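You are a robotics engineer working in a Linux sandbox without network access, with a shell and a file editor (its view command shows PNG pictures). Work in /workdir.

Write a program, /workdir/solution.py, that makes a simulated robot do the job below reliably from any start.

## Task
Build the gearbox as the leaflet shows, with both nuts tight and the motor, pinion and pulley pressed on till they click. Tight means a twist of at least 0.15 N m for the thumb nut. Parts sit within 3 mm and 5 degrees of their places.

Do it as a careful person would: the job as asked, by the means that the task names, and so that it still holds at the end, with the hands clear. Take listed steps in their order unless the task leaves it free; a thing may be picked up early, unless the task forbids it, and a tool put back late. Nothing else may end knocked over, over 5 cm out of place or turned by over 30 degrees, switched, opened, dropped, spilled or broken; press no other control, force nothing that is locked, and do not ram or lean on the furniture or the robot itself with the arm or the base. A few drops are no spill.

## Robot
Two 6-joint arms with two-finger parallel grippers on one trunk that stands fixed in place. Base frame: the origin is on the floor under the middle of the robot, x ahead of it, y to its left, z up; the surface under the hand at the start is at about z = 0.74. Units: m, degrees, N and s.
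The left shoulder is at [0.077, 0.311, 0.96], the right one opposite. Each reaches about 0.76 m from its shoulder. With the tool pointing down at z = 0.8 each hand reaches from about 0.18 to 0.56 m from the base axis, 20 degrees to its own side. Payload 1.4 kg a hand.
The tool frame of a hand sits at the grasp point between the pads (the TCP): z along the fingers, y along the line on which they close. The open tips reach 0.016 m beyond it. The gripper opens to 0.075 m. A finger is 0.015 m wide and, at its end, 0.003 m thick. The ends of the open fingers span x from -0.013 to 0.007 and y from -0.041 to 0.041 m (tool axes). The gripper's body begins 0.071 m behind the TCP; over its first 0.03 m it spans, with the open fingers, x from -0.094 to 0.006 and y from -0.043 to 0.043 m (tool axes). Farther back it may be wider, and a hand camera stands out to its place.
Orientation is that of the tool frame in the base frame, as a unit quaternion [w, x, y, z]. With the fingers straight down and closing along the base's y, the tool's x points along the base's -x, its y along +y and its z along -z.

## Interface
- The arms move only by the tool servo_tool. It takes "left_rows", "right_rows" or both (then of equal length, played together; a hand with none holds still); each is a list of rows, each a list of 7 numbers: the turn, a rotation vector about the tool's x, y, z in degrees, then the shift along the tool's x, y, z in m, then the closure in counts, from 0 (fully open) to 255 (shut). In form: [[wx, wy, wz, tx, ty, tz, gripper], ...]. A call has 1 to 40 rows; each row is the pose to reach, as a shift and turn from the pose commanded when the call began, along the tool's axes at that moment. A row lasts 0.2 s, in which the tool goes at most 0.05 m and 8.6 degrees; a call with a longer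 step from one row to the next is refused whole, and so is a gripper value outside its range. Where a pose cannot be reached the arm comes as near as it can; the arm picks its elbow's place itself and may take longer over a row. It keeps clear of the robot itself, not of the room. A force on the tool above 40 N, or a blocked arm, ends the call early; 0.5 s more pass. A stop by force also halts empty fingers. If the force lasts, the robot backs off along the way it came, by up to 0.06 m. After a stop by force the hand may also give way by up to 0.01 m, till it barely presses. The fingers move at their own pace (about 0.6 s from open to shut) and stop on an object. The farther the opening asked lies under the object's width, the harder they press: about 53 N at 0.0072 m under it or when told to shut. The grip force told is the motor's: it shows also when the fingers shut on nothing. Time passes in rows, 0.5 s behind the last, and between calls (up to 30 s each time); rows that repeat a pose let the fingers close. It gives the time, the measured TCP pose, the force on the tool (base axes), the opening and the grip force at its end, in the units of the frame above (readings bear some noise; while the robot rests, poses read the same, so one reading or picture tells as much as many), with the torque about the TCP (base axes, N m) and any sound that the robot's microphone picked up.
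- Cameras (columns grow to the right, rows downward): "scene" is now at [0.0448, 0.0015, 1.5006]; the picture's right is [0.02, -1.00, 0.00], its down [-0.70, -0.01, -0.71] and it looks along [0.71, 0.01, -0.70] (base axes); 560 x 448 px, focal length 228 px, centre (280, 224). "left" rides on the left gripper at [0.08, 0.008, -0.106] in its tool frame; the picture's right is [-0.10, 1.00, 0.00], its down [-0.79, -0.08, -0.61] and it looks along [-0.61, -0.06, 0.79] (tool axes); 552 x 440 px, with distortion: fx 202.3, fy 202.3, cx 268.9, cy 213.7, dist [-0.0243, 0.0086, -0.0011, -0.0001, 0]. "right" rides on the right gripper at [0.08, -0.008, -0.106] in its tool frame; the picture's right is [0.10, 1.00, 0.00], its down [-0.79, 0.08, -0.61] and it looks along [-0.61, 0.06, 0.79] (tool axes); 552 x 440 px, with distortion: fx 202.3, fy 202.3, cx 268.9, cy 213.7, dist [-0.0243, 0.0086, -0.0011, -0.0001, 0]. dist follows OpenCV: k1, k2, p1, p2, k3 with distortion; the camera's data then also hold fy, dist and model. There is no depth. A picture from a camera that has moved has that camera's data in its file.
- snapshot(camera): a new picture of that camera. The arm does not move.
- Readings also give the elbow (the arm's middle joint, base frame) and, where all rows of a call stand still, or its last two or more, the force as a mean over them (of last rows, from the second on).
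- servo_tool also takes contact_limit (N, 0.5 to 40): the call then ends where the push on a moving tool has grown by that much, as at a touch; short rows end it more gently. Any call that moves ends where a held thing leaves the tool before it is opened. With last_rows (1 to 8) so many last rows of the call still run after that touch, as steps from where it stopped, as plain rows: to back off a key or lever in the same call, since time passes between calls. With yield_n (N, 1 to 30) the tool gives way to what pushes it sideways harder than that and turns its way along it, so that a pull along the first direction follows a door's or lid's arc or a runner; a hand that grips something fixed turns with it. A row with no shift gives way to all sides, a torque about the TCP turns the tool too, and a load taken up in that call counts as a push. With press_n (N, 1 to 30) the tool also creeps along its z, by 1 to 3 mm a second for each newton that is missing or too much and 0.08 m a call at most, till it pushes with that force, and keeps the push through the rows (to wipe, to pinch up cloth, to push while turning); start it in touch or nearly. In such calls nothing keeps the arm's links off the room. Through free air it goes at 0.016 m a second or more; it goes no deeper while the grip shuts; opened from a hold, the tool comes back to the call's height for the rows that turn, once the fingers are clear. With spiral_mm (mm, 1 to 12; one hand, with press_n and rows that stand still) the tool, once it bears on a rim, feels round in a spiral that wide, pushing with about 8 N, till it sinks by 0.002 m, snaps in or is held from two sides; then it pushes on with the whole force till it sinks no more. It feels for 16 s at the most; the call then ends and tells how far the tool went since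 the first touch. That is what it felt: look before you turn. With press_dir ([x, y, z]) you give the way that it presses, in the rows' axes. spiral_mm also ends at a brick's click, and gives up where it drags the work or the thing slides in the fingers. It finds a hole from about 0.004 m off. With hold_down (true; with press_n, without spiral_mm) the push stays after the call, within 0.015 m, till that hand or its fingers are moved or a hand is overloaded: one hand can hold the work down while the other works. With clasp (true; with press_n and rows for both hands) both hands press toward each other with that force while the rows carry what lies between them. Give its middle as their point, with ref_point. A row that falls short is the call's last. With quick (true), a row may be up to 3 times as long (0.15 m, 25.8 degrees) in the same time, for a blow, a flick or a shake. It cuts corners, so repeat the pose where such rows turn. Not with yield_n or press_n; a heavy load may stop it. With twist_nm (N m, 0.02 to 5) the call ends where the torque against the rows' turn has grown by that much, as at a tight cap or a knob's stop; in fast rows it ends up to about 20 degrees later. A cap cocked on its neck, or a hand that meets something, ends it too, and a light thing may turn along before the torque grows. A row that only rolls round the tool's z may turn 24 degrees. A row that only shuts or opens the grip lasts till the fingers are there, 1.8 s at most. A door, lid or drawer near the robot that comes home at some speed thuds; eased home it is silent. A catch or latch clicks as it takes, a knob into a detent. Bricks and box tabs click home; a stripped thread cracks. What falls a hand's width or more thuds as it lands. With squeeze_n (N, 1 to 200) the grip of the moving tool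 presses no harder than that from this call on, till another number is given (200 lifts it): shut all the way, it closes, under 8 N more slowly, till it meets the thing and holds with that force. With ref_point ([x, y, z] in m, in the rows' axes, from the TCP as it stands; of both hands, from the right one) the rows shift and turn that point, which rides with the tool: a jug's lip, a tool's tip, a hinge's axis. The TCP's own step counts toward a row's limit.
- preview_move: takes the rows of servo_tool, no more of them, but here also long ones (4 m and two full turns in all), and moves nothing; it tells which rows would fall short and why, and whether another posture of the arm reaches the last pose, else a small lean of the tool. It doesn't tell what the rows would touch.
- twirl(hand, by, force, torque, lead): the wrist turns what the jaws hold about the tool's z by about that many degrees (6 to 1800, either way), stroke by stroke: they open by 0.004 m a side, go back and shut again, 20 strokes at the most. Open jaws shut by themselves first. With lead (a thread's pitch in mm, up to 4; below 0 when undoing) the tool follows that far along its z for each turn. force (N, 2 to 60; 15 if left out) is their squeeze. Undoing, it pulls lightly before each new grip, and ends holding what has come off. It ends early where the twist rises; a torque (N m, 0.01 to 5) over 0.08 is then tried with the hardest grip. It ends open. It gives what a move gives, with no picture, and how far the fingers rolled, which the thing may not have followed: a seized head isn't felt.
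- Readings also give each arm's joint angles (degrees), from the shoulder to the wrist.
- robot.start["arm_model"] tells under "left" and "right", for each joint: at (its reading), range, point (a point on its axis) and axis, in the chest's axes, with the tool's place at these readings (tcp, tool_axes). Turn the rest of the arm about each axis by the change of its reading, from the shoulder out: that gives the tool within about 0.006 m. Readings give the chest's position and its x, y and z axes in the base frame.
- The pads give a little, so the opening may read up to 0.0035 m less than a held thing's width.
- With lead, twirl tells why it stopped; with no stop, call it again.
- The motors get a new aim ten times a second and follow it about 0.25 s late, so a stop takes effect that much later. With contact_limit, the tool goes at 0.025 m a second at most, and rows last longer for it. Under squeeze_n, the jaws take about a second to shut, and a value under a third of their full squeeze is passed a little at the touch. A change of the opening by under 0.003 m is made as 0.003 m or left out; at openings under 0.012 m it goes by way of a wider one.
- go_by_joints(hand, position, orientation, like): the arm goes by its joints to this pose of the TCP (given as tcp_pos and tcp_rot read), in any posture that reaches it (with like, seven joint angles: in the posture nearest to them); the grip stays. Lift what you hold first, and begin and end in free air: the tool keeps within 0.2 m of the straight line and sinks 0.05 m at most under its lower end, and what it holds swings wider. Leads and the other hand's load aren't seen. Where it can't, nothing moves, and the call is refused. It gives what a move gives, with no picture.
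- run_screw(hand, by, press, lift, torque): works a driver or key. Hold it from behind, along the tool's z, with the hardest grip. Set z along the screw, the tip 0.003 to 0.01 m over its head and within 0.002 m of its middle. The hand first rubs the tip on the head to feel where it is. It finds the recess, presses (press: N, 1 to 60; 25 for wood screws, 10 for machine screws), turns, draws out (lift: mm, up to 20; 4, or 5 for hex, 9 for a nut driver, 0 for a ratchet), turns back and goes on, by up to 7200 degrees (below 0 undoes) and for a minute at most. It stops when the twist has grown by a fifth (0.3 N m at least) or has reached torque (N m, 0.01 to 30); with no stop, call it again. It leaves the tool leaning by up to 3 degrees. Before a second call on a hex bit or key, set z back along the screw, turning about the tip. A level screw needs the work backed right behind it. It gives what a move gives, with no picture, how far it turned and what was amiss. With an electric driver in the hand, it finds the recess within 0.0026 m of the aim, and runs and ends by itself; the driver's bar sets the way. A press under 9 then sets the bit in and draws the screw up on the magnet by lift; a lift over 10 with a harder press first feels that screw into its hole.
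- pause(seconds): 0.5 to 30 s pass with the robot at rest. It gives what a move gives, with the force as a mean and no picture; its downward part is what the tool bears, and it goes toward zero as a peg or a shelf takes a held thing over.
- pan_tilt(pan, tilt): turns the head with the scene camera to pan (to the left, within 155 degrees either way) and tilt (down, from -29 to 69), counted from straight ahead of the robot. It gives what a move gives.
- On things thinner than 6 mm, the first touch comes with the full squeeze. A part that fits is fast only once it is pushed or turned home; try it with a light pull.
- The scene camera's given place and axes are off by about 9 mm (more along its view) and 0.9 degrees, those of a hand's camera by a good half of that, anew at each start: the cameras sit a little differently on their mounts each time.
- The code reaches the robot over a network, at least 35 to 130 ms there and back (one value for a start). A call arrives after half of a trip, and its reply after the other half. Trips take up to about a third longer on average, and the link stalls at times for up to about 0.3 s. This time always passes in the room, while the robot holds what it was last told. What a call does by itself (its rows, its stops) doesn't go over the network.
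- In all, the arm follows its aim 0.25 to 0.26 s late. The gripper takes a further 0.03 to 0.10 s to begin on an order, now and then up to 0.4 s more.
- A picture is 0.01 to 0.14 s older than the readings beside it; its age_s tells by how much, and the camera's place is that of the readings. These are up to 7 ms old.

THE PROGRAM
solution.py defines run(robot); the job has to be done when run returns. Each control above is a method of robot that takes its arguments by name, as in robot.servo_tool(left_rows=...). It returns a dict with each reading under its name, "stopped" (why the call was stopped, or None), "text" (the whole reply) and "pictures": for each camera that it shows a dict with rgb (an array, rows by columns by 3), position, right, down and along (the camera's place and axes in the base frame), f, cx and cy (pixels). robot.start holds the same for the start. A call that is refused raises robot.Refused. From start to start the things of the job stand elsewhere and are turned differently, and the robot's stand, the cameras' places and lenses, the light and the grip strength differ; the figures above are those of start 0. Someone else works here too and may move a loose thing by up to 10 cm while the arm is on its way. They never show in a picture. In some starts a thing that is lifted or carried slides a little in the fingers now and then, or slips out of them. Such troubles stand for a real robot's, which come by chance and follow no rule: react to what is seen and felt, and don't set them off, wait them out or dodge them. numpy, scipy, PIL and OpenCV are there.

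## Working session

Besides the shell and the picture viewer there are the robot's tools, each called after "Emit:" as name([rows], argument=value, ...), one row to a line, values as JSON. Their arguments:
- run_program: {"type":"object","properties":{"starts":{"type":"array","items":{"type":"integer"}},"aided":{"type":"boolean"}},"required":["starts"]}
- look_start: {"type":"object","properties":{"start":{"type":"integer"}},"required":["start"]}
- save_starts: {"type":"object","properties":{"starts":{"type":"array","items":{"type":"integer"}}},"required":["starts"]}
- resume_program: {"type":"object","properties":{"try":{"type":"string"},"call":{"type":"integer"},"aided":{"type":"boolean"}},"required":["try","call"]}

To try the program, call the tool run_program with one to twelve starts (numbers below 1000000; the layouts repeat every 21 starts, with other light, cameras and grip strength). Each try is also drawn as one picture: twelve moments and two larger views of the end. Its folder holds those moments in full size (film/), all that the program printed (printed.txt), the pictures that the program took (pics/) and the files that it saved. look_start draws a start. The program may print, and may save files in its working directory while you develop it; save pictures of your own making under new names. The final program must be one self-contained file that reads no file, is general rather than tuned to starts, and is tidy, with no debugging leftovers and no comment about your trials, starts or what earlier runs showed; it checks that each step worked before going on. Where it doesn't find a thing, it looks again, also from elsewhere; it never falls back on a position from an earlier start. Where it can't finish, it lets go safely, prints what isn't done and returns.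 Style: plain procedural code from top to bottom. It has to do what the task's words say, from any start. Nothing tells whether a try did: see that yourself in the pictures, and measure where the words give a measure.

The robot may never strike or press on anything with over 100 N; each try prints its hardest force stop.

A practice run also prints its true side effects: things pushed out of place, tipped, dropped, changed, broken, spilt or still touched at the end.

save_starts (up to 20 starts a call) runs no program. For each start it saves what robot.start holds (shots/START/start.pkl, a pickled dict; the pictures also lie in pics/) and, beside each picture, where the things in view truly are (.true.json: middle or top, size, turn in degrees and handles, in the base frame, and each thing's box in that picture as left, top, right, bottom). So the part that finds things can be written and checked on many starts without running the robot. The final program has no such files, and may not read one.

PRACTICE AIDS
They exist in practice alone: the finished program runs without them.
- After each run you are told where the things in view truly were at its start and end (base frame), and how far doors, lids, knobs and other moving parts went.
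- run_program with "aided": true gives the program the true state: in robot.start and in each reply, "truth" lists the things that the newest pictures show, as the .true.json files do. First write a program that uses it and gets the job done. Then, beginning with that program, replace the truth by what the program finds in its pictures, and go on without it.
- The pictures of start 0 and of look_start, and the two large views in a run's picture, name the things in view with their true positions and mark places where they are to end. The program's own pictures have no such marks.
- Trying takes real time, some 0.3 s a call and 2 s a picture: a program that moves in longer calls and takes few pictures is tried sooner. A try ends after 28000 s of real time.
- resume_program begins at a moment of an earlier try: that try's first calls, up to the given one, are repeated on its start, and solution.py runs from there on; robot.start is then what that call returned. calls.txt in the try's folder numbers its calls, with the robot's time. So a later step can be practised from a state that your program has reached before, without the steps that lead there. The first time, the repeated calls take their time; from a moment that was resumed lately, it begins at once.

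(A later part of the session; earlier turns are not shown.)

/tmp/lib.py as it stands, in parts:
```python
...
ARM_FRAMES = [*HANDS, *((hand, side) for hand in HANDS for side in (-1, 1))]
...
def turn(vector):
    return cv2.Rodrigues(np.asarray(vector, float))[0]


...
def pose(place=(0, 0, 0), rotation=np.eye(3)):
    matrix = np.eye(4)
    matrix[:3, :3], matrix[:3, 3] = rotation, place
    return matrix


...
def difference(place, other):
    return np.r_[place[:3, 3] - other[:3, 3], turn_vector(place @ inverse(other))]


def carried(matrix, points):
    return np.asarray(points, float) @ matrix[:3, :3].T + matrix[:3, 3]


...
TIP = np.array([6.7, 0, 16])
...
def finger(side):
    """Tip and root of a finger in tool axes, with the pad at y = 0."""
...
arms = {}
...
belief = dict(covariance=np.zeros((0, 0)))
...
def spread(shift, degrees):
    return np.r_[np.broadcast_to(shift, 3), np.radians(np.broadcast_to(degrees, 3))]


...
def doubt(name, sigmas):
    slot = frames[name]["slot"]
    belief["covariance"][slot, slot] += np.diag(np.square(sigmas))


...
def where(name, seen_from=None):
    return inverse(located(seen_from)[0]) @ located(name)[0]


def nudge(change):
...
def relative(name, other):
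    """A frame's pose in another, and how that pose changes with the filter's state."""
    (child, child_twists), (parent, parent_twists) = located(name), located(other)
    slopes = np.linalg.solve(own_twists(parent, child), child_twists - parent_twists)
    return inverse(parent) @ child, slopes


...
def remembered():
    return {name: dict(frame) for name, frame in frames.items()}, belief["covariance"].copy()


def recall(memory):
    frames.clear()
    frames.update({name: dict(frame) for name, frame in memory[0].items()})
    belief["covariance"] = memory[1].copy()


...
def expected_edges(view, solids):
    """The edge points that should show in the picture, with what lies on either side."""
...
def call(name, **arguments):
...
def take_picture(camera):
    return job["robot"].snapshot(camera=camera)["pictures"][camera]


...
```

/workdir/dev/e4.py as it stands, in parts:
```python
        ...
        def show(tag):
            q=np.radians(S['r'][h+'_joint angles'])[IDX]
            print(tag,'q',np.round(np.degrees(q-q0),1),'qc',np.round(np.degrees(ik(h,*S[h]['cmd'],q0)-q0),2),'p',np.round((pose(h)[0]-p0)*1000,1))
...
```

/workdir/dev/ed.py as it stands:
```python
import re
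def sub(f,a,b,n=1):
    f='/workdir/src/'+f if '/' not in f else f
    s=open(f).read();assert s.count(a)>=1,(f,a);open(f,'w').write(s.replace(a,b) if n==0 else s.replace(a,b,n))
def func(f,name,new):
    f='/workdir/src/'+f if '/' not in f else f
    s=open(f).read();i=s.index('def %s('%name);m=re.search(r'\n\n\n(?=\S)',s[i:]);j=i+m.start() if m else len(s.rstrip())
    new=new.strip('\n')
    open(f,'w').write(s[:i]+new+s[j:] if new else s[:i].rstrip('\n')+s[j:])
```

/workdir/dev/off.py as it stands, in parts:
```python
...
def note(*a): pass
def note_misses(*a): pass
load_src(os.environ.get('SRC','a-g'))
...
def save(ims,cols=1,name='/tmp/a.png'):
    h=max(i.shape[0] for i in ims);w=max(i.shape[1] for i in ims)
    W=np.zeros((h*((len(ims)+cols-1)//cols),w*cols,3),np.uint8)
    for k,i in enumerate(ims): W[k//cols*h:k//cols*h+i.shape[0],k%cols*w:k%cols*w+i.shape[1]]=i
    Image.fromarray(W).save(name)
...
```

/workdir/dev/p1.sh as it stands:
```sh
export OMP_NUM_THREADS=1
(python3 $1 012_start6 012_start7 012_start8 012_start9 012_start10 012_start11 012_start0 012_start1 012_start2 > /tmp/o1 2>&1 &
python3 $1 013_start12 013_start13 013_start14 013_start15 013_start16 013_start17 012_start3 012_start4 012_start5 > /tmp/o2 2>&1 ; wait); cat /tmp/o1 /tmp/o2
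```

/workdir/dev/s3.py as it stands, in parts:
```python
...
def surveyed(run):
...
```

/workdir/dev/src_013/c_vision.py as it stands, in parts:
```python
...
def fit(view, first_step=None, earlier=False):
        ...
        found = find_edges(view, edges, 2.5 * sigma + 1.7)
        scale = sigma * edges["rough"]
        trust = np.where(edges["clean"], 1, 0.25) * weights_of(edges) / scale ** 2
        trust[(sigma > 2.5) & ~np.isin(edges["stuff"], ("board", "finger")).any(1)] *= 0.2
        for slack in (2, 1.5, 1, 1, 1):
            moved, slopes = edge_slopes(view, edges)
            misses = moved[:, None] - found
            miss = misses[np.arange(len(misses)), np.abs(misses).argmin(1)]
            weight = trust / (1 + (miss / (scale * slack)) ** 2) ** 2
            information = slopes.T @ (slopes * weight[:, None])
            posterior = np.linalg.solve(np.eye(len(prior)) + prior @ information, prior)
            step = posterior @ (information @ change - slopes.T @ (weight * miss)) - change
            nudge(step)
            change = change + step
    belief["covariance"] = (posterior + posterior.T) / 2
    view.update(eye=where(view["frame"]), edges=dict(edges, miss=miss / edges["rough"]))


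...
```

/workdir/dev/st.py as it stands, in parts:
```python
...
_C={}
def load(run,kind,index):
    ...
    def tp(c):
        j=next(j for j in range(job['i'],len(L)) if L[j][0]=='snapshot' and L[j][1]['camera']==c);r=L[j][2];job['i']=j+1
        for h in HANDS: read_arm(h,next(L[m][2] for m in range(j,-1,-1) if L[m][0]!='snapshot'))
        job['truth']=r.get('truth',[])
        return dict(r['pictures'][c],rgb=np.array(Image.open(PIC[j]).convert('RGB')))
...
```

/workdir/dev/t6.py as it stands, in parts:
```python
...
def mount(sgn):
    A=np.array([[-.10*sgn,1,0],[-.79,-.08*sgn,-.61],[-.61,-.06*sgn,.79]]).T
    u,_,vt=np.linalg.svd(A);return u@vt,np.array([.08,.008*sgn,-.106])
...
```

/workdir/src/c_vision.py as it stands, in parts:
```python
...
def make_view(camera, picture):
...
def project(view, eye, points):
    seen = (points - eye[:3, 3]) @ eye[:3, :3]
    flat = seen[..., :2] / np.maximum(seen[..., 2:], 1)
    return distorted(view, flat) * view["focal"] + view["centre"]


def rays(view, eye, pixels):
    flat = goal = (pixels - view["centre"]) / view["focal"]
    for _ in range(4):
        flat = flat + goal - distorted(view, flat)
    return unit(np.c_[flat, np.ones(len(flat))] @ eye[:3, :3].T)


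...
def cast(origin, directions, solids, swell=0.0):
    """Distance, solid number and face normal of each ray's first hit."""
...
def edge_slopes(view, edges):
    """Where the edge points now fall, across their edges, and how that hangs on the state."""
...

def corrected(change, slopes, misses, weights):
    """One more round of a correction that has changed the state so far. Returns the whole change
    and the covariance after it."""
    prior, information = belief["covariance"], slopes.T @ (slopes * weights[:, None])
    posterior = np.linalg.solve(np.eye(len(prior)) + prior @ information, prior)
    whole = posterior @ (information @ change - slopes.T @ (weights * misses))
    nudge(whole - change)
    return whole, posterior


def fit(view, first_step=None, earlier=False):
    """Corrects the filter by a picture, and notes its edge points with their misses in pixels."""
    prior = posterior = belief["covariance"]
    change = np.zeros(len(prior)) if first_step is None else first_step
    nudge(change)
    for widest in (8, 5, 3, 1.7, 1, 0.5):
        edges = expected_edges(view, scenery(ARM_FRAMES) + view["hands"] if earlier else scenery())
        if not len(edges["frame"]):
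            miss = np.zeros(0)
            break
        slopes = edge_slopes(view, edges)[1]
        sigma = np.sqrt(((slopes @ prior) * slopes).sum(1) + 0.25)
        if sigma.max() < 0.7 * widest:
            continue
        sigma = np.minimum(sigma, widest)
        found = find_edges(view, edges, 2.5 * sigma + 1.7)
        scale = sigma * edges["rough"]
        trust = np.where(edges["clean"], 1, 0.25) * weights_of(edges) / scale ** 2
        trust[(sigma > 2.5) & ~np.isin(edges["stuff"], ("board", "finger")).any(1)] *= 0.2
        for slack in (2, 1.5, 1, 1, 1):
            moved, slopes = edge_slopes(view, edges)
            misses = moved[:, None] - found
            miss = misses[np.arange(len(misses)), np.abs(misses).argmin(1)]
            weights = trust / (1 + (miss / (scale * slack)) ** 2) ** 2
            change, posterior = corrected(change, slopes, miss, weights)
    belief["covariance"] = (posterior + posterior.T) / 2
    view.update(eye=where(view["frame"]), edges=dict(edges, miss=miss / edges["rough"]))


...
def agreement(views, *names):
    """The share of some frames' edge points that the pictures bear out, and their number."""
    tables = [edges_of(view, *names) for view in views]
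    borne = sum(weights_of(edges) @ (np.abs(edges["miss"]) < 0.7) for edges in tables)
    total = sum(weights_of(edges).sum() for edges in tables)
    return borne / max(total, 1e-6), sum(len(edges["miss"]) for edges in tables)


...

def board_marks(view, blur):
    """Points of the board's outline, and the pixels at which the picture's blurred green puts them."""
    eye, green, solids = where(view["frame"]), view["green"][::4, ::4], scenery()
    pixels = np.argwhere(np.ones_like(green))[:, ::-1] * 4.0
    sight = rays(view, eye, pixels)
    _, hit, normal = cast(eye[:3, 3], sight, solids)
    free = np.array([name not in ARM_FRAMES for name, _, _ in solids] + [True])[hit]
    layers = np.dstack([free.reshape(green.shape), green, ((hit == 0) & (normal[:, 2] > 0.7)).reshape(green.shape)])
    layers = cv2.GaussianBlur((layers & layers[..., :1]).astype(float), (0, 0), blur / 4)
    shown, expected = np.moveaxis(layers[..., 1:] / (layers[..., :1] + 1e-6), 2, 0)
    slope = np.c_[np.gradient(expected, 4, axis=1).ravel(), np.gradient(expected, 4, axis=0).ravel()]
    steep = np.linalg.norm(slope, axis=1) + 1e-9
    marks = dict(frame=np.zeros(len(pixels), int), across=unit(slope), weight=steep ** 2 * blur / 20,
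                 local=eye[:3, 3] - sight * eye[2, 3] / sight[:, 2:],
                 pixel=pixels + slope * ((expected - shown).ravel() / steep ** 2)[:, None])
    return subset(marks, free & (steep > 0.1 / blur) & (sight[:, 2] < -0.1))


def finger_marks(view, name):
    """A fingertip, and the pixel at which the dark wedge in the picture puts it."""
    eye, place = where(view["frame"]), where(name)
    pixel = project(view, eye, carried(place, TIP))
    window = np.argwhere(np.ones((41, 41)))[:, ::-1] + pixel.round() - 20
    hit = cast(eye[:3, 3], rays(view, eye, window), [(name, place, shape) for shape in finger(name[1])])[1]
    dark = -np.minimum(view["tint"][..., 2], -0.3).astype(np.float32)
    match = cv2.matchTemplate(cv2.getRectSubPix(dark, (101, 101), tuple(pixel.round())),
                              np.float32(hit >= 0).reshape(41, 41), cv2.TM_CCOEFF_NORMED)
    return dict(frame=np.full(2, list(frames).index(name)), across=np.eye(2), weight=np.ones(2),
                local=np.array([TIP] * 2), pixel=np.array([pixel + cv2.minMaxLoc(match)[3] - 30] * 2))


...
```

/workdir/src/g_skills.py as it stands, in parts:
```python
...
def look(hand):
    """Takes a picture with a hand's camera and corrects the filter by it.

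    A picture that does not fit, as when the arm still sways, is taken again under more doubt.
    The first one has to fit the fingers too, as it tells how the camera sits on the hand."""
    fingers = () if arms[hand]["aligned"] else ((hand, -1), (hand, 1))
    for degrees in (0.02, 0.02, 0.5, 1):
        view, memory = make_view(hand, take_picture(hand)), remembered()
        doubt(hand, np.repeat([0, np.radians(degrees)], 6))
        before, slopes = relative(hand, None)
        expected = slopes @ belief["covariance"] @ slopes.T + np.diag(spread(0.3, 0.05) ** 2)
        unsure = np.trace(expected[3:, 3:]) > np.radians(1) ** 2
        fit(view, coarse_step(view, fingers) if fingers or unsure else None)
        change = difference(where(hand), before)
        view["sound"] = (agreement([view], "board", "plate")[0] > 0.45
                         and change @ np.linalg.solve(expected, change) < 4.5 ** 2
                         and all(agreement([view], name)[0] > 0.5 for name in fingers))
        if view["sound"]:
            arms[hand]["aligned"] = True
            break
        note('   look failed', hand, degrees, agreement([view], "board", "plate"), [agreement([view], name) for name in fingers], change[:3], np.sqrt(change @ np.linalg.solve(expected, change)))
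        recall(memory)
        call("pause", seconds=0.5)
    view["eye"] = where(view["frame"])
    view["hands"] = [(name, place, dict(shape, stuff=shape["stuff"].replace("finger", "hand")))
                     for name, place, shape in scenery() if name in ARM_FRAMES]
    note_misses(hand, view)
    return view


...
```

View /tmp/a.png

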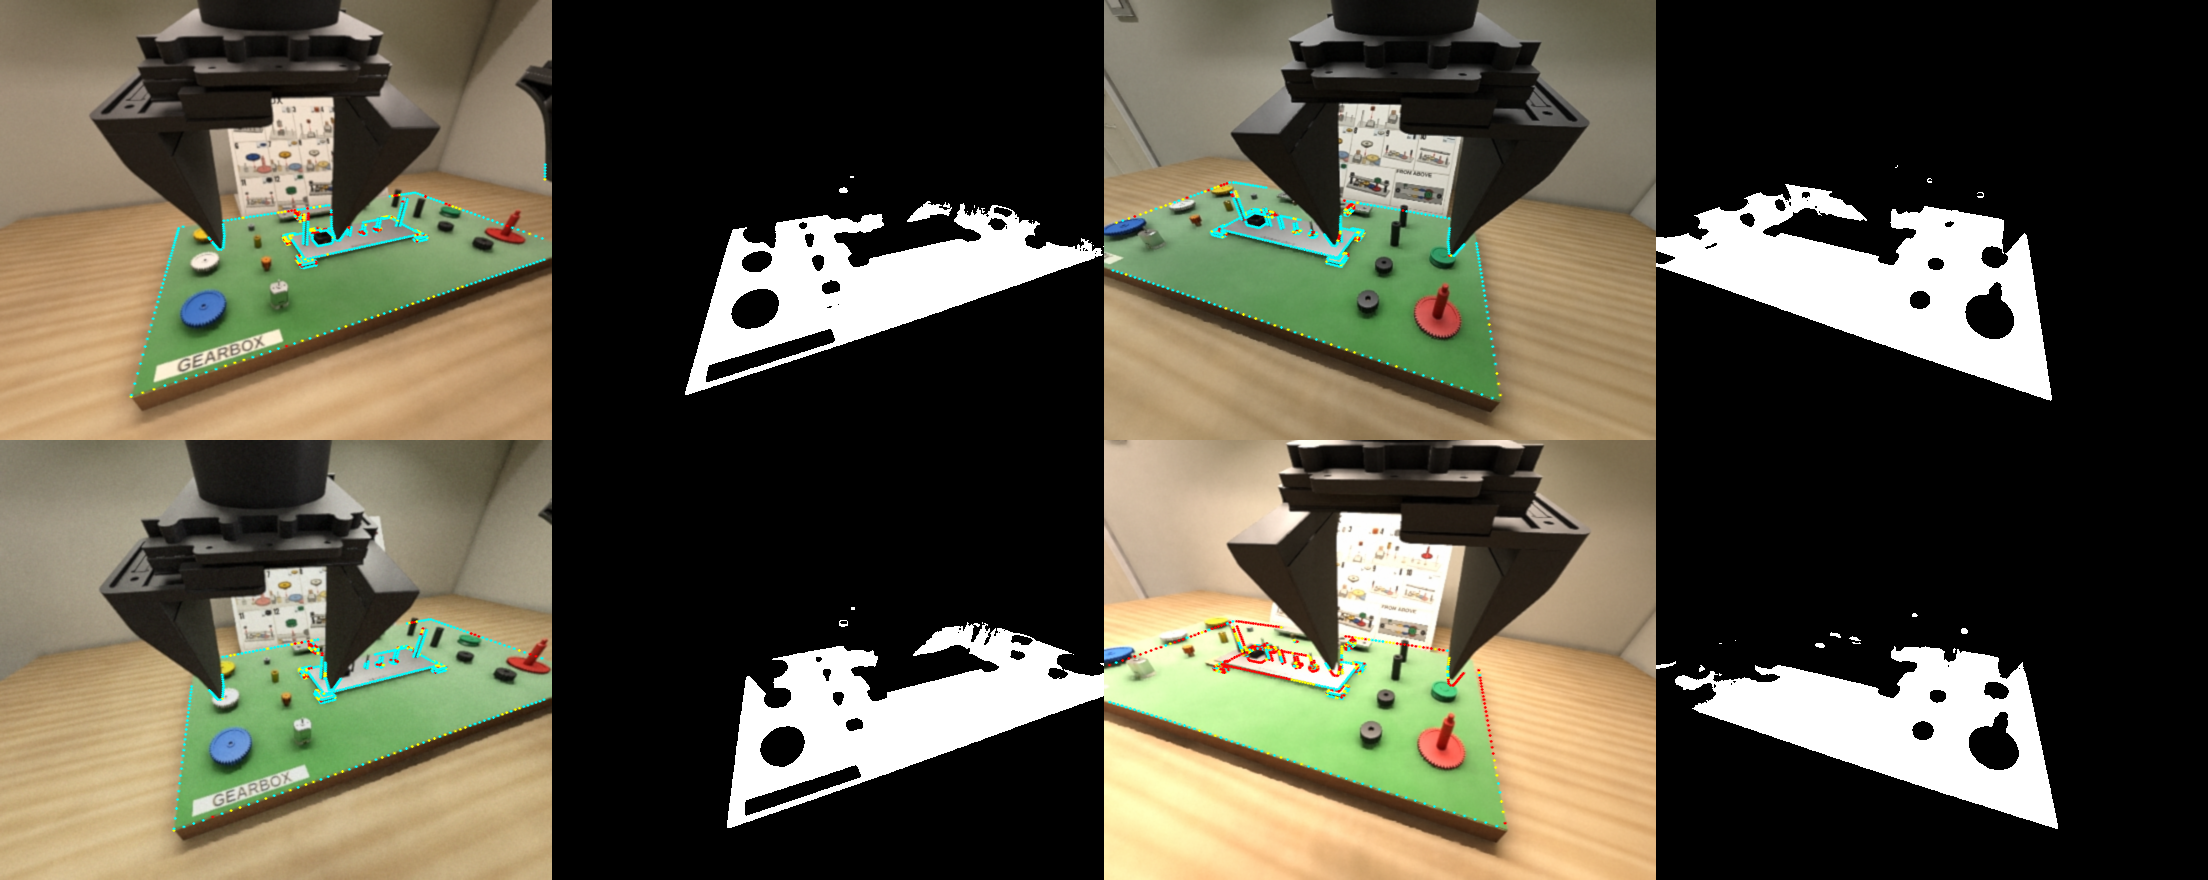

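```bash
cd /workdir/dev; grep -n "def note_misses" -A14 hooks.py common.py | head -40; grep -h " look " ../runs/013_start12/dev.txt | sed -n '1,8p;60,66p'; cat snap.py
```

```text
common.py:15:def note_misses(h,v):
common.py-16-    bad=[(n,*np.round(agreement([v],n),2).tolist()) for n in PARTS if frames[n]['solids'] and agreement([v],n)[1]>=12 and agreement([v],n)[0]<.35]
common.py-17-    if bad: note('      unseen',h,bad)
common.py-18-def check_survey():
common.py-19-    for n in PARTS:
common.py-20-        ts=[TRUE[m] for m in TRUE if m==n or ('nut' in n and 'nut' in m) or ('sleeve' in n and 'sleeve' in m)]
common.py-21-        e=min(np.linalg.norm(where(n)[:3,3]-t) for t in ts)
common.py-22-        if e>5 or not frames[n]['solids']: note('SURVEY OFF',n,e)
common.py-23-def which_start(robot):
common.py-24-    p=np.array(robot.start['left_tcp_pos']+robot.start['right_tcp_pos'])
common.py-25-    d=np.abs(np.array(STARTS)-p).max(1);return int(d.argmin()) if d.min()<.002 else -1
common.py-26-STARTS=[[0.2649, 0.4615, 0.9813, 0.2963, -0.1529, 1.0037], [0.2627, 0.4589, 1.0257, 0.2643, -0.4631, 0.9826], [0.2643, 0.4625, 0.9799, 0.2629, -0.4659, 0.9803], [0.2638, 0.4624, 0.9794, 0.2624, -0.4654, 0.9837], [0.2626, 0.4612, 0.9801, 0.2928, -0.1595, 0.9818], [0.2647, 0.4627, 1.0117, 0.2638, -0.4642, 1.0111], [0.2644, 0.4621, 0.9793, 0.2602, -0.4634, 0.9796], [0.2623, 0.4608, 0.9791, 0.2627, -0.4664, 0.9795], [0.2637, 0.4619, 0.9798, 0.2631, -0.4657, 0.9807], [0.2639, 0.4624, 0.9799, 0.2627, -0.4655, 0.9789], [0.2635, 0.4616, 0.9805, 0.2623, -0.466, 0.9804], [0.2633, 0.4613, 0.9796, 0.2622, -0.4653, 1.0071], [0.2648, 0.4631, 1.0139, 0.2625, -0.4663, 0.9808], [0.2637, 0.4621, 0.9787, 0.2609, -0.4628, 1.032], [0.262, 0.4596, 1.0054, 0.263, -0.4657, 0.9835], [0.2623, 0.4599, 1.0062, 0.2605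, -0.4639, 0.979], [0.2641, 0.4628, 0.9802, 0.2601, -0.4622, 1.011], [0.2642, 0.4622, 0.9801, 0.2626, -0.466, 0.9796], [0.2625, 0.4598, 1.0216, 0.2622, -0.4651, 0.9835], [0.2625, 0.4598, 1.0264, 0.2635, -0.4647, 0.9805]]
# snap.py RUN : replays a run's own solution.py on its log and keeps the state at the start of some functions
import sys,glob,pickle,os,copy,numpy as np
from PIL import Image
d=glob.glob(f'/workdir/runs/{sys.argv[1]}')[0]
L=[];f=open(d+'/log.pkl','rb')
while True:
    try:L.append(pickle.load(f))
    except EOFError:break
os.makedirs('/tmp/rp'+sys.argv[1],exist_ok=True);os.chdir('/tmp/rp'+sys.argv[1])
G={'__name__':'x'};exec(compile(open(d+'/solution.py').read(),'sol','exec'),G)
files={c:sorted(glob.glob(f'{d}/pics/*_{c}.png'),key=lambda f:int(os.path.basename(f).split('_')[0]))[1:] for c in('left','right','scene')}
PIC={};ST=[]
class R:
    class Refused(Exception):pass
    start=L[0][2];i=0
    def __getattr__(s,n):
        def f(**k):
            R.i+=1;m,kk,r,_=L[R.i];assert m==n,(R.i,m,n)
            r=dict(r);r.pop('wall',0)
            for c in list(r.get('pictures',{})):
                PIC[R.i]=files[c].pop(0);r['pictures']=dict(r['pictures']);r['pictures'][c]=dict(r['pictures'][c],rgb=np.array(Image.open(PIC[R.i]).convert('RGB')))
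            return r
        return f
def wrap(n):
    g=G[n]
    def w(*a,**k):
        fr={x:dict(y,solids=list(y['solids'])) for x,y in G['frames'].items()}
        ST.append((n,R.i+1,a if n!='inspect' else a[:1],fr,G['belief']['covariance'].astype(np.float64).copy(),copy.deepcopy(G['arms']),copy.deepcopy(G['PARTS'])))
        return g(*a,**k)
    G[n]=w
for n in('fit_part','put_down','inspect','travel','survey','look','confirm'): wrap(n)
try:G['run'](R())
except BaseException as e:print(repr(e))
pickle.dump((ST,PIC),open(d+'/states.pkl','wb'));print(sys.argv[1],len(ST),R.i,len(L))
```

```bash
cd /workdir/dev; python3 - <<'E'
from ed import *
func('c_vision.py','board_marks','''
def best_shift(image, template):
    """By how many pixels a template fits best off the middle of an image."""
    match = cv2.matchTemplate(image.astype(np.float32), template.astype(np.float32), cv2.TM_CCOEFF_NORMED)
    return np.array(cv2.minMaxLoc(match)[3]) - np.array(match.shape[::-1]) // 2


def board_mark(view):
    """A point of the board, and the pixel at which the green of the picture puts it."""
    eye, green, solids = where(view["frame"]), view["green"][::4, ::4], scenery()
    pixels = np.argwhere(np.ones_like(green))[:, ::-1] * 4.0
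    sight = rays(view, eye, pixels)
    depth, hit, _ = cast(eye[:3, 3], sight, solids)
    expected = np.flatnonzero(hit == 0) if (hit == 0).any() else np.zeros(1, int)
    spot = expected[np.argmin(np.square(pixels[expected] - pixels[expected].mean(0)).sum(1))]
    shift = 4 * best_shift(green, (hit == 0).reshape(green.shape)[10:-10, 10:-10])
    return "board", eye[:3, 3] + min(depth[spot], 500) * sight[spot], pixels[spot] + shift
''')
func('c_vision.py','finger_marks','''
def finger_mark(view, name):
    """A fingertip, and the pixel at which the dark wedge in the picture puts it."""
    eye, place = where(view["frame"]), where(name)
    pixel = project(view, eye, carried(place, TIP))
    window = np.argwhere(np.ones((41, 41)))[:, ::-1] + pixel.round() - 20
    hit = cast(eye[:3, 3], rays(view, eye, window), [(name, place, shape) for shape in finger(name[1])])[1]
    dark = -np.minimum(view["tint"][..., 2], -0.3)
    around = cv2.getRectSubPix(dark.astype(np.float32), (101, 101), tuple(pixel.round()))
    return name, TIP, pixel + best_shift(around, (hit >= 0).reshape(41, 41))
''')
func('c_vision.py','coarse_step','''
def coarse_step(view, fingers):
    """The change of state that lays the board and the fingers roughly over their pictures."""
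    names, points, pixels = zip(board_mark(view), *(finger_mark(view, name) for name in fingers))
    marks = dict(frame=np.repeat([list(frames).index(name) for name in names], 2),
                 local=np.repeat(points, 2, 0), pixel=np.repeat(pixels, 2, 0),
                 across=np.tile(np.eye(2), (len(names), 1)))
    moved, slopes = edge_slopes(view, marks)
    gain = belief["covariance"] @ slopes.T
    return -gain @ np.linalg.solve(slopes @ gain + np.eye(len(moved)), moved)
''')
func('c_vision.py','corrected','')
sub('c_vision.py','''            weights = trust / (1 + (miss / (scale * slack)) ** 2) ** 2
            change, posterior = corrected(change, slopes, miss, weights)
''','''            weight = trust / (1 + (miss / (scale * slack)) ** 2) ** 2
            information = slopes.T @ (slopes * weight[:, None])
            posterior = np.linalg.solve(np.eye(len(prior)) + prior @ information, prior)
            step = posterior @ (information @ change - slopes.T @ (weight * miss)) - change
            nudge(step)
            change = change + step
''')
func('g_skills.py','look','''
def match(view, hand, coarse):
    """Fits a hand's picture, from more starting guesses as long as it fits badly, and keeps the best.

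    Returns the share of the bench's edges that show. A hand's first picture has to fit its
    fingers too, as it tells how the camera sits on the hand."""
    fingers = () if arms[hand]["aligned"] else ((hand, -1), (hand, 1))
    memory, (before, slopes) = remembered(), relative(hand, None)
    gain = belief["covariance"] @ slopes.T
    root = np.linalg.cholesky(slopes @ gain + np.diag(spread(0.3, 0.05) ** 2))
    best, draws = (0, memory, {}), np.random.default_rng(0).normal(size=(5, 6))
    for number, draw in enumerate([np.zeros(6), *draws, *-draws]):
        guess = gain @ np.linalg.solve(root.T, draw)
        if fingers or (coarse and number % 2 == 0):
            nudge(guess)
            guess = guess + coarse_step(view, fingers)
            recall(memory)
        fit(view, guess)
        share = agreement([view], "board", "plate")[0]
        surprise = np.linalg.norm(np.linalg.solve(root, difference(where(hand), before)))
        note_fit(hand, number, share, surprise, [agreement([view], name)[0] for name in fingers])
        if share > best[0] + 0.05 and surprise < 4.5 and all(agreement([view], name)[0] > 0.5 for name in fingers):
            best = share, remembered(), dict(view)
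        recall(memory)
        if best[0] > 0.68 - 0.015 * number:
            break
    recall(best[1])
    view.update(best[2])
    return best[0]


def look(hand):
    """Takes a picture with a hand's camera and corrects the filter by it.

    A picture that does not fit, as when the arm still sways, is taken again under more doubt."""
    for degrees in (0.02, 0.3, 1):
        view, memory = make_view(hand, take_picture(hand)), remembered()
        doubt(hand, np.repeat([0, np.radians(degrees)], 6))
        view["sound"] = match(view, hand, degrees == 1) > 0.45
        if view["sound"]:
            arms[hand]["aligned"] = True
            break
        note('   look failed', hand, degrees)
        recall(memory)
        call("pause", seconds=0.5)
    view["eye"] = where(view["frame"])
    view["hands"] = [(name, place, dict(shape, stuff=shape["stuff"].replace("finger", "hand")))
                     for name, place, shape in scenery() if name in ARM_FRAMES]
    note_misses(hand, view)
    return view
''')
E
sed -i 's/^def note_misses(\*a): pass/def note_misses(*a): pass\ndef note_fit(*a): pass/' off.py
cat > s15.py <<'E'
# stress test of the first looks: prints board+plate agreement of every fit
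from s3 import *
import s3
off.note=lambda *a:got.append('F')
got=[]
off.note_fit=lambda h,n,s,su,f:got.append((' '+h[0] if n==0 else ',')+'%d'%(100*s)+('!' if su>4.5 else '')+('f' if f and min(f)<=.5 else ''))
def stress(seed):
    rng=np.random.default_rng(seed)
    su=off.set_up_camera
    def f(camera,parent,mount,l):
        su(camera,parent,mount@pose(rng.normal(0,3,3)*(seed>0)*(l==1),turn(rng.normal(0,.008,3)*(seed>1))),l)
    off.set_up_camera=f;return su
for run in sys.argv[1:]:
  out=[]
  for seed in (0,1,2):
    got.clear();su=stress(seed);views=surveyed(run);off.set_up_camera=su
    out.append(''.join(got))
  print(run,' |'.join(out),flush=True)
E
time sh p1.sh s15.py
```

```text
012_start6  l78 r82 l40,41,41,74 r71 | l78 r81 l40,40,40,74 r72 | l78 r81 l36,37,36,37,35,35,36,37,36,36,37F l39,38,38,74 r72
012_start7  l85 r77 l74 r34,50,49,33,47,34,35,26,64 | l85 r40,80 l74 r33,48,48,32,48,34,35,27,62 | l85 r28,78 l75 r35,33,48,25,47,33,34,24,66
012_start8  l80 r80 l75 r74 | l79 r80 l77 r74 | l80 r81 l75 r74
012_start9  l82 r40,80 l73 r72 | l82 r37,54,80 l73 r72 | l82 r38,80 l73 r72
012_start10  l81 r72 l74 r60,60,59,59,58,59,58 | l81 r72 l75 r58,60,58,58,59,60,60,58 | l81 r72 l75 r58,59,60,59,58,60,60,60
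012_start11  l84 r80 l79 r75 | l84 r80 l78 r75 | l84 r80 l79 r76
012_start0  l80 r72 l79 r44,39,46,40,42,44,44,43,41,43,44F r42,43,52,52,42,45,53,43,48,42,47 | l80 r72 l79 r42,43,44,41,39,45,45,44,44,45,46F r50,49,43,43,42,44,48,48,41,50,47 | l81 r70 l78 r45,44,44,46,48,44,44,44,44,44,44
012_start1  l76 r76 l72 r74 | l77 r76 l72 r75 | l77 r75 l71 r75
012_start2  l78 r78 l71 r69 | l77 r78 l71 r69 | l76 r77 l72 r69
013_start12  l52,74 r80 l68 r74 | l73 r81 l69 r74 | l72 r80 l69 r74
013_start13  l79 r78 l74 r69 | l80 r78 l74 r69 | l81 r77 l74 r69
013_start14  l81 r78 l78 r75 | l81 r77 l77 r77 | l82 r79 l77 r77
013_start15  l79 r79 l74 r71 | l78 r78 l74 r70 | l78 r79 l75 r71
013_start16  l79 r79 l74 r72 | l79 r79 l74 r73 | l79 r79 l74 r73
013_start17  l81 r72 l72 r75 | l81 r72 l72 r74 | l81 r73f,72f,73f,72f,73f,72f,73f,72f,73f,72f,72fF r73f,72f,72f,72f,73f,72f,73f,72f,72f,72f,72fF r73f,71f,72f,71f,71f,71f,71f,71f,72f,71f,72fF l74 r77f,44f,77f,58f,46f,76f,77f,59f,32f,75f,76fF r76f,76f,46f,50f,47f,76f,76f,75f,37f,78f,58fF r77f,48f,47f,33f,76f,45f,77f,50f,25,76f,76fF
012_start3  l82 r77 l75 r68 | l81 r78 l73 r68 | l84 r78 l75 r67,65
012_start4  l82 r79 l75 r65,64,64 | l81 r79 l75 r65,65,63 | l82 r79 l75 r65,64,65
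012_start5  l74 r82 l70 r72 | l74 r81 l68 r71 | l71 r81 l66,63 r72
real	1m16.076s
user	2m24.829s
sys	0m0.535s
```

```bash
cd /workdir/dev; cat > s16.py <<'E'
from s3 import *
off.note=lambda *a:0
om=off.match;ims=[];n=[0]
def f(v,h,c):
    n[0]+=1
    if n[0]==4:
        m=remembered();b,sl=relative(h,None);s=np.sqrt(np.diag(sl@belief['covariance']@sl.T))
        g=lambda x:np.r_[x[:3],np.degrees(x[3:])].round(1)
        print(run,'sig',g(s),'plate',where('plate')[:3,3])
        e=expected_edges(v,scenery());ims.append(draw(v,e,2)[300:])
        for deg in (0,.5):
            doubt(h,np.repeat([0,np.radians(deg)],6));fit(v,coarse_step(v,()) if deg else None)
            print(deg,agreement([v],'board'),agreement([v],'plate'),g(difference(where(h),b)),where('plate')[:3,3])
            ims.append(draw(v,v['edges'],2)[300:]);recall(m)
    return om(v,h,c)
off.match=f
for run in('012_start0','012_start10','012_start7'): n[0]=0;surveyed(run)
save([i[:,:800] for i in ims],3)
E
python3 s16.py
```

```text
012_start0 sig [1.5 2.1 2.5 0.3 0.5 0.4] plate [-5.17  2.67  0.  ]
0 (np.float64(0.44572040774978355), 206) (np.float64(0.446329467711716), 114) [-0.  -3.7 -0.1 -0.3  0.4 -0.1] [-5.13  2.66  0.  ]
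0.5 (np.float64(0.6057928963668765), 205) (np.float64(0.9749285917787403), 121) [-4.5 -3.9  6.9 -0.6  0.7 -0.1] [-5.18  2.6   0.  ]
012_start10 sig [1.7 2.2 2.6 0.3 0.5 0.4] plate [-5.14  2.63 -0.  ]
0 (np.float64(0.5078367804338841), 207) (np.float64(0.9830436021658592), 52) [ 1.   0.3 -1.5  0.1  0.   0.3] [-5.17  2.65 -0.  ]
0.5 (np.float64(0.5447652508718129), 207) (np.float64(0.9830436021658592), 52) [ 1.2  0.1 -1.3  0.2  0.1  0.5] [-5.19  2.63 -0.  ]
012_start7 sig [1.8 2.2 2.7 0.3 0.5 0.4] plate [-5.34  2.62  0.  ]
0 (np.float64(0.35308990918968886), 224) (np.float64(0.3041903715578464), 103) [ 0.2  2.3  1.8  0.1 -0.4  0.3] [-5.36  2.64  0.  ]
0.5 (np.float64(0.58351104115298), 225) (np.float64(1.0000000000000004), 89) [ 4.8  2.6  6.7  1.  -1.5  0.3] [-5.32  2.59  0.  ]
```

View /tmp/a.png

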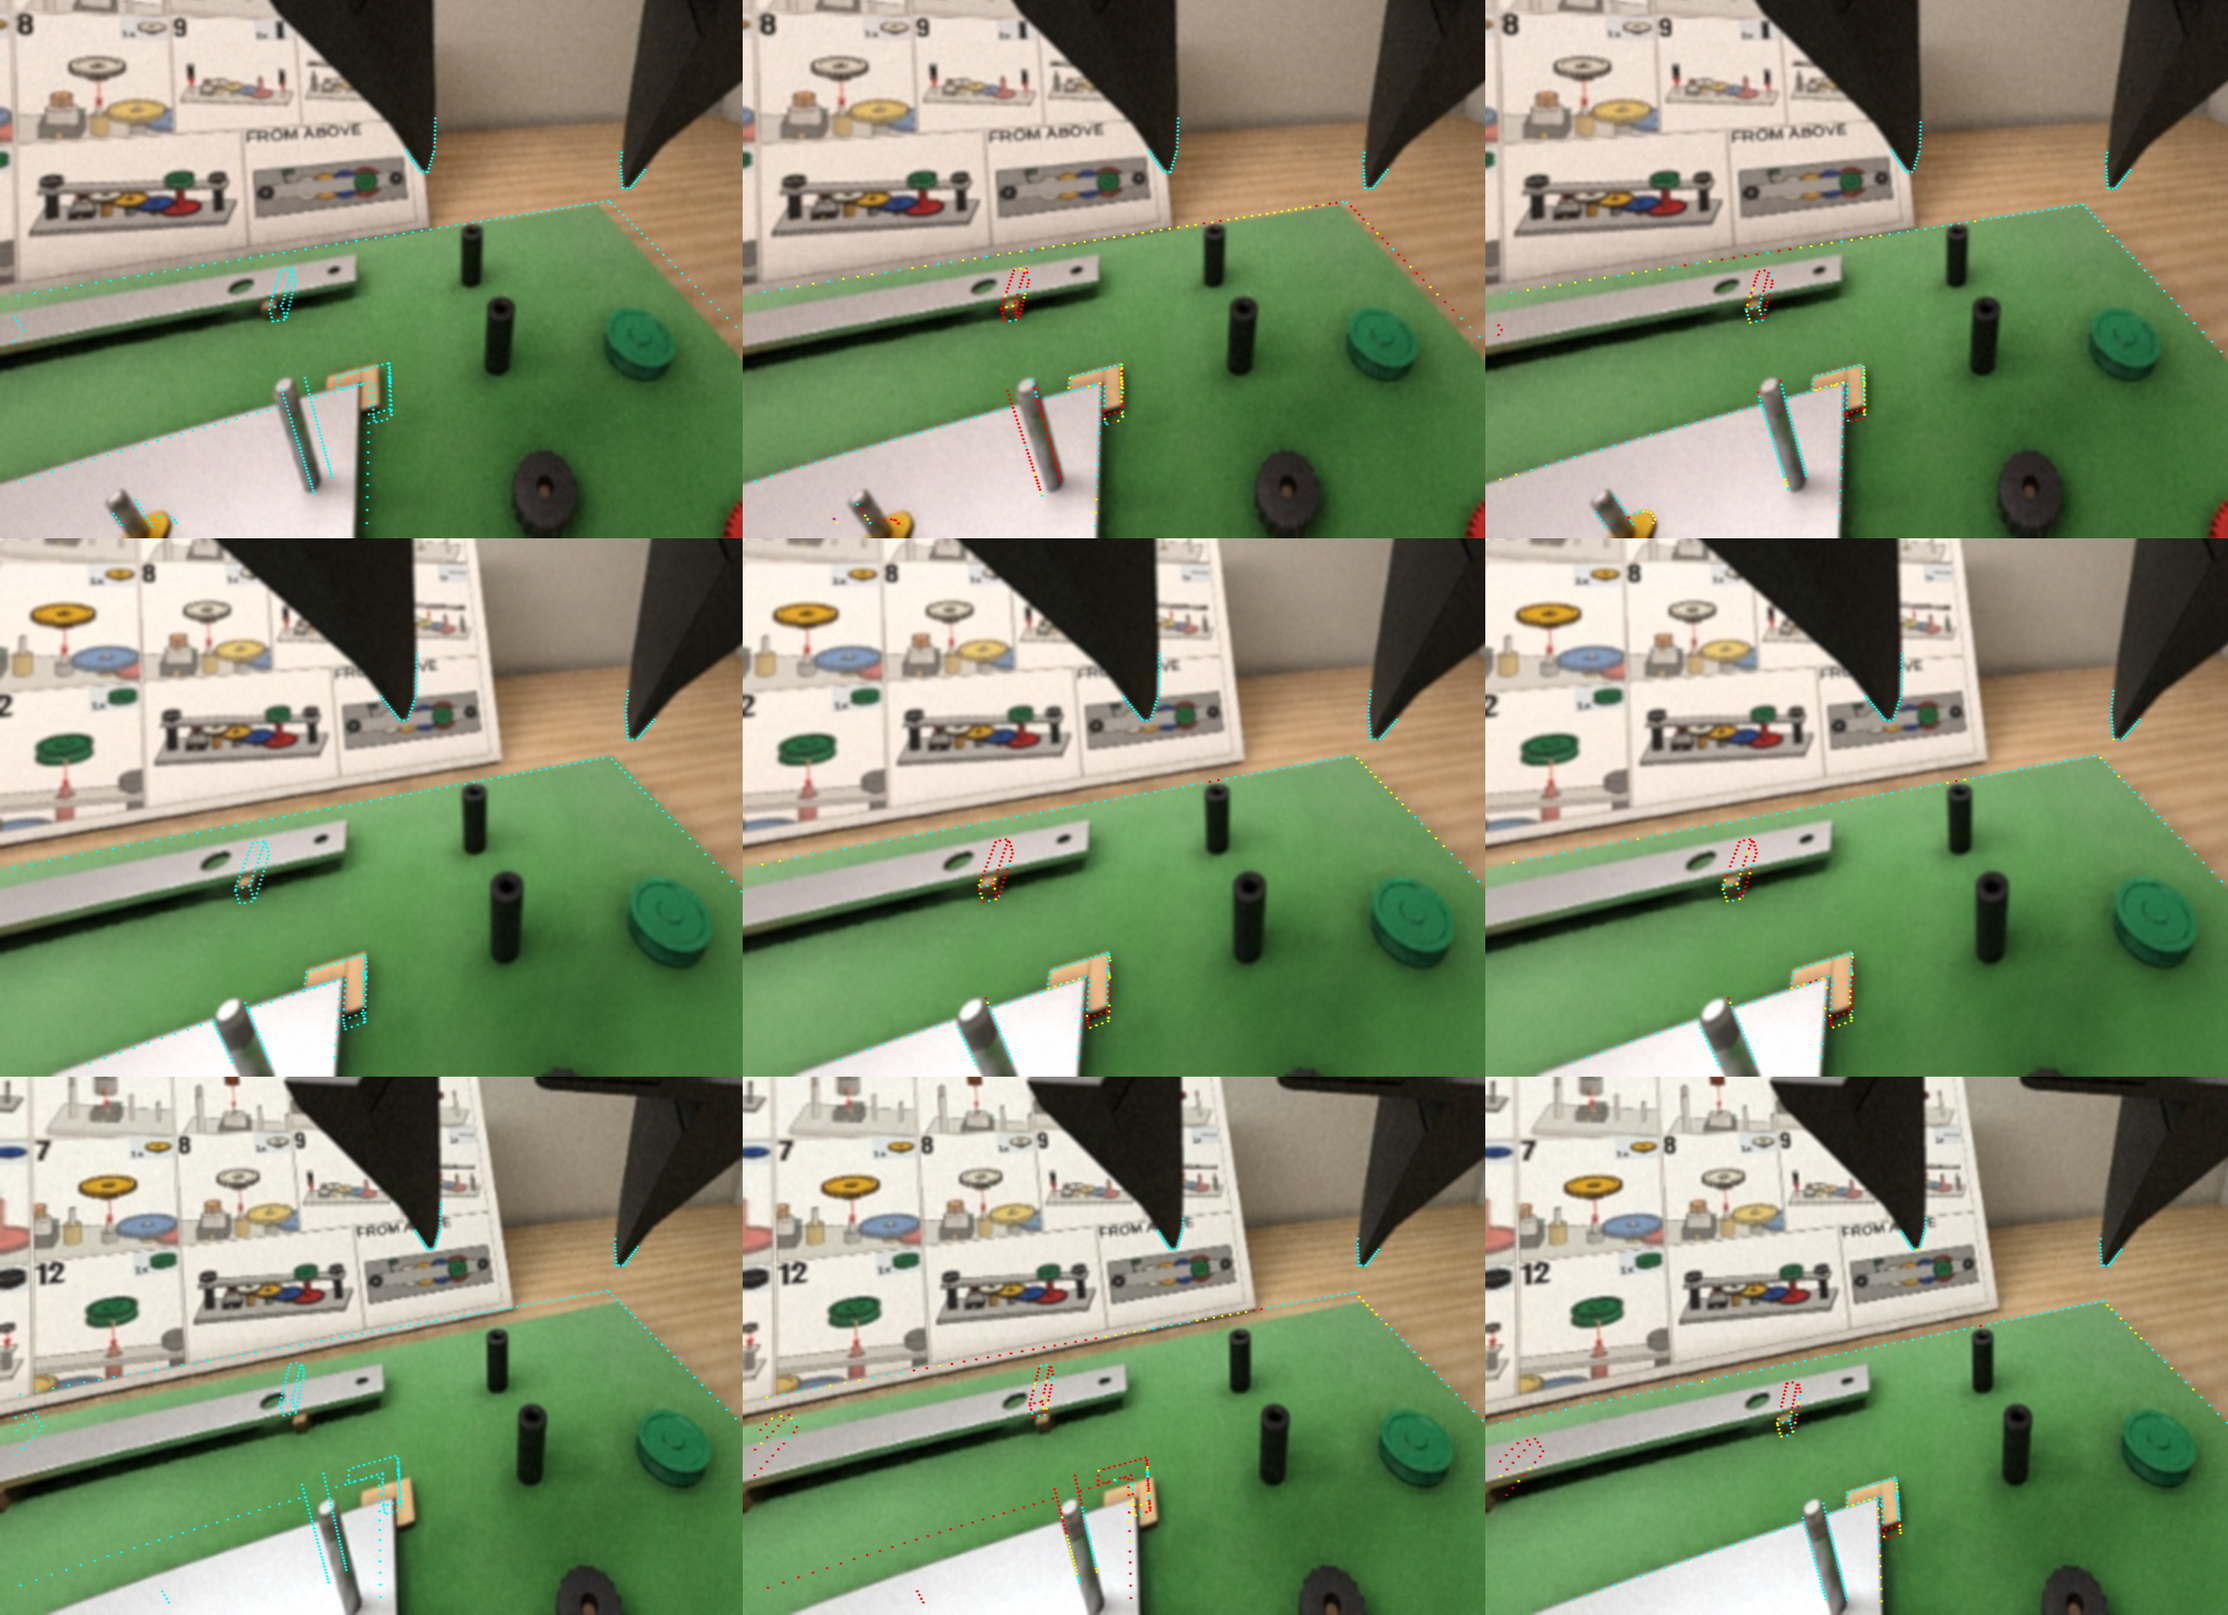

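```bash
cd /workdir/dev; python3 - <<'E'
from ed import *
func('g_skills.py','match','''
def match(view, hand, degrees, draw):
    """Fits a hand's picture under some doubt of its joints, beginning at a drawn guess.

    Returns the share of the bench's edges that show, or 0 if the fit is not to be believed.
    A hand's first picture has to fit its fingers too, as it tells how the camera sits."""
    fingers = () if arms[hand]["aligned"] else ((hand, -1), (hand, 1))
    doubt(hand, np.repeat([0, np.radians(degrees)], 6))
    doubt(view["frame"], spread(3, 0.5) * degrees * bool(fingers))
    memory, (before, slopes) = remembered(), relative(hand, None)
    gain = belief["covariance"] @ slopes.T
    root = np.linalg.cholesky(slopes @ gain + np.diag(spread(0.3, 0.05) ** 2))
    guess = gain @ np.linalg.solve(root.T, draw)
    if fingers or degrees > 0.1:
        nudge(guess)
        guess += coarse_step(view, fingers)
        recall(memory)
    fit(view, guess)
    surprise = np.linalg.norm(np.linalg.solve(root, difference(where(hand), before)))
    believed = surprise < 4.5 and all(agreement([view], name)[0] > 0.5 for name in fingers)
    note_fit(hand, degrees, agreement([view], "board", "plate")[0], surprise, [agreement([view], name)[0] for name in fingers])
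    return believed * agreement([view], "board", "plate")[0]
''')
func('g_skills.py','look','''
def look(hand):
    """Takes a picture with a hand's camera and corrects the filter by it.

    A picture that fits badly, as when the arm still sways, is taken again and fitted in more ways."""
    draws = np.r_[np.zeros((2, 6)), np.random.default_rng(0).normal(size=(6, 6))]
    for least, doubts in ((0.62, [0.02]), (0.45, [0.02] + [0.5] * 5), (0.45, [1] * 8)):
        view, memory = make_view(hand, take_picture(hand)), remembered()
        best = 0, memory, {}
        for degrees, draw in zip(doubts, draws):
            share = match(view, hand, degrees, draw) if best[0] < 0.62 else 0
            if share > max(least, best[0] + 0.06):
                best = share, remembered(), dict(view)
            recall(memory)
        recall(best[1])
        view.update(best[2], sound=best[0] > 0)
        if view["sound"]:
            arms[hand]["aligned"] = True
            break
        note('   look failed', hand, doubts[-1])
        call("pause", seconds=0.5)
    view["eye"] = where(view["frame"])
    view["hands"] = [(name, place, dict(shape, stuff=shape["stuff"].replace("finger", "hand")))
                     for name, place, shape in scenery() if name in ARM_FRAMES]
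    note_misses(hand, view)
    return view
''')
E
sed -i "s/(' '+h\[0\] if n==0 else ',')/(' '+h[0] if n<.1 else ',')/" s15.py
time sh p1.sh s15.py
```

```text
012_start6  l79 r82 l41F l41,74 r69 | l79 r81 l40F l40,74 r70 | l78 r82 l36F l36,73 r69
012_start7  l85 r78 l74 r33F r33,68 | l85 r36F r36,33!,79 l73 r65 | l85 r27F r27,31,78 l74 r66
012_start8  l80 r81 l77 r73 | l80 r81 l77 r73 | l80 r80 l76 r74
012_start9  l82 r37F r37,54,34,80 l73 r72 | l82 r38F r38,38,80 l73 r72 | l83 r36F r36,37,80 l74 r72
012_start10  l81 r73 l74 r60F r60,63,62,63,63,62 | l81 r72 l74 r59F r59,63,63,63,64,62 | l81 r73 l75 r61F r61,62,61,62,62,64
012_start11  l84 r79 l78 r75 | l84 r79 l78 r75 | l84 r80 l78 r75
012_start0  l80 r72 l79 r46F r46,74 | l79 r71 l79 r45F r45,74 | l80 r71 l42F l42,79 r44F r44,73
012_start1  l76 r76 l73 r74 | l77 r75 l72 r74 | l77 r76 l72 r75
012_start2  l77 r79 l73 r69 | l78 r77 l73 r69 | l77 r77 l71 r69
013_start12  l47F l47,49,73 r81 l70 r74 | l73 r81 l70 r75 | l72 r81 l69 r75
013_start13  l79 r78 l75 r68 | l79 r77 l74 r68 | l80 r78 l73 r70
013_start14  l81 r78 l78 r77 | l81 r78 l77 r76 | l82 r78 l77 r77
013_start15  l78 r78 l74 r68 | l79 r79 l73 r68 | l78 r79 l75 r70
013_start16  l79 r78 l74 r74 | l79 r79 l74 r73 | l80 r79 l74 r74
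013_start17  l82 r72fF r72f,72 l72 r76 | l81 r72 l73 r74 | l82 r73fF r73f,72 l74 r76
012_start3  l82 r77 l74 r69 | l81 r79 l75 r68 | l84 r78 l74 r65
012_start4  l81 r80 l75 r65 | l82 r80 l76 r65 | l82 r79 l75 r65
012_start5  l73 r81 l70 r72 | l75 r82 l69 r70 | l72 r82 l65 r72
real	1m6.628s
user	2m0.075s
sys	0m0.518s
```

```bash
cd /workdir/dev; cat > s18.py <<'E'
from st import *
import st
run=sys.argv[1];load(run,'look',0);ST=st._C[run][0];got=[]
off.note=lambda *a:0
off.note_fit=lambda h,n,s,su,f:got.append((' '+h[0] if n<.1 else ',')+'%d'%(100*s)+('!' if su>4.5 else ''))
first=[]
for s in ST:
    if s[0]!='look': continue
    i,a=load(run,'look',s[1]);tp=off.take_picture;pic=tp(a[0]);off.take_picture=lambda c:pic
    arms[a[0]]['aligned']=True
    got.clear();b=where(a[0]);v=look(a[0]);first.append(int(got[0][2:].strip('!')))
    if len(got)>1: print(i,''.join(got),difference(where(a[0]),b)[:3].round(1))
print(len(first),np.percentile(first,[0,2,5,10,25,50,75,100]))
E
export OMP_NUM_THREADS=1; (python3 s18.py 013_start14 > /tmp/o1 2>&1 & python3 s18.py 013_start17 > /tmp/o2 2>&1; wait); cat /tmp/o1 /tmp/o2 | cut -c1-150 | tail -60
```

```text
315  r61 r61,62,63,63,63,63 [ 0.2 -2.4 -2.5]
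511  l61 l61,64,64,64,64,63 [ 0.1 -0.3  0.3]
533  l58 l58,65 [-2.  -0.5 -0.7]
232 [58.  63.  67.1 69.  73.  78.  80.  89. ]
23  r43 r43,22,60,71 [ 6.8 -2.6 -2.1]
269  l56 l56,58,57,57,58,58 [-1.5 -2.3 -1. ]
273  l54 l54,54,54,53,53,53 [-0.2 -0.1 -1.4]
150 [43.   61.88 67.   69.   72.   77.   80.   86.  ]
```

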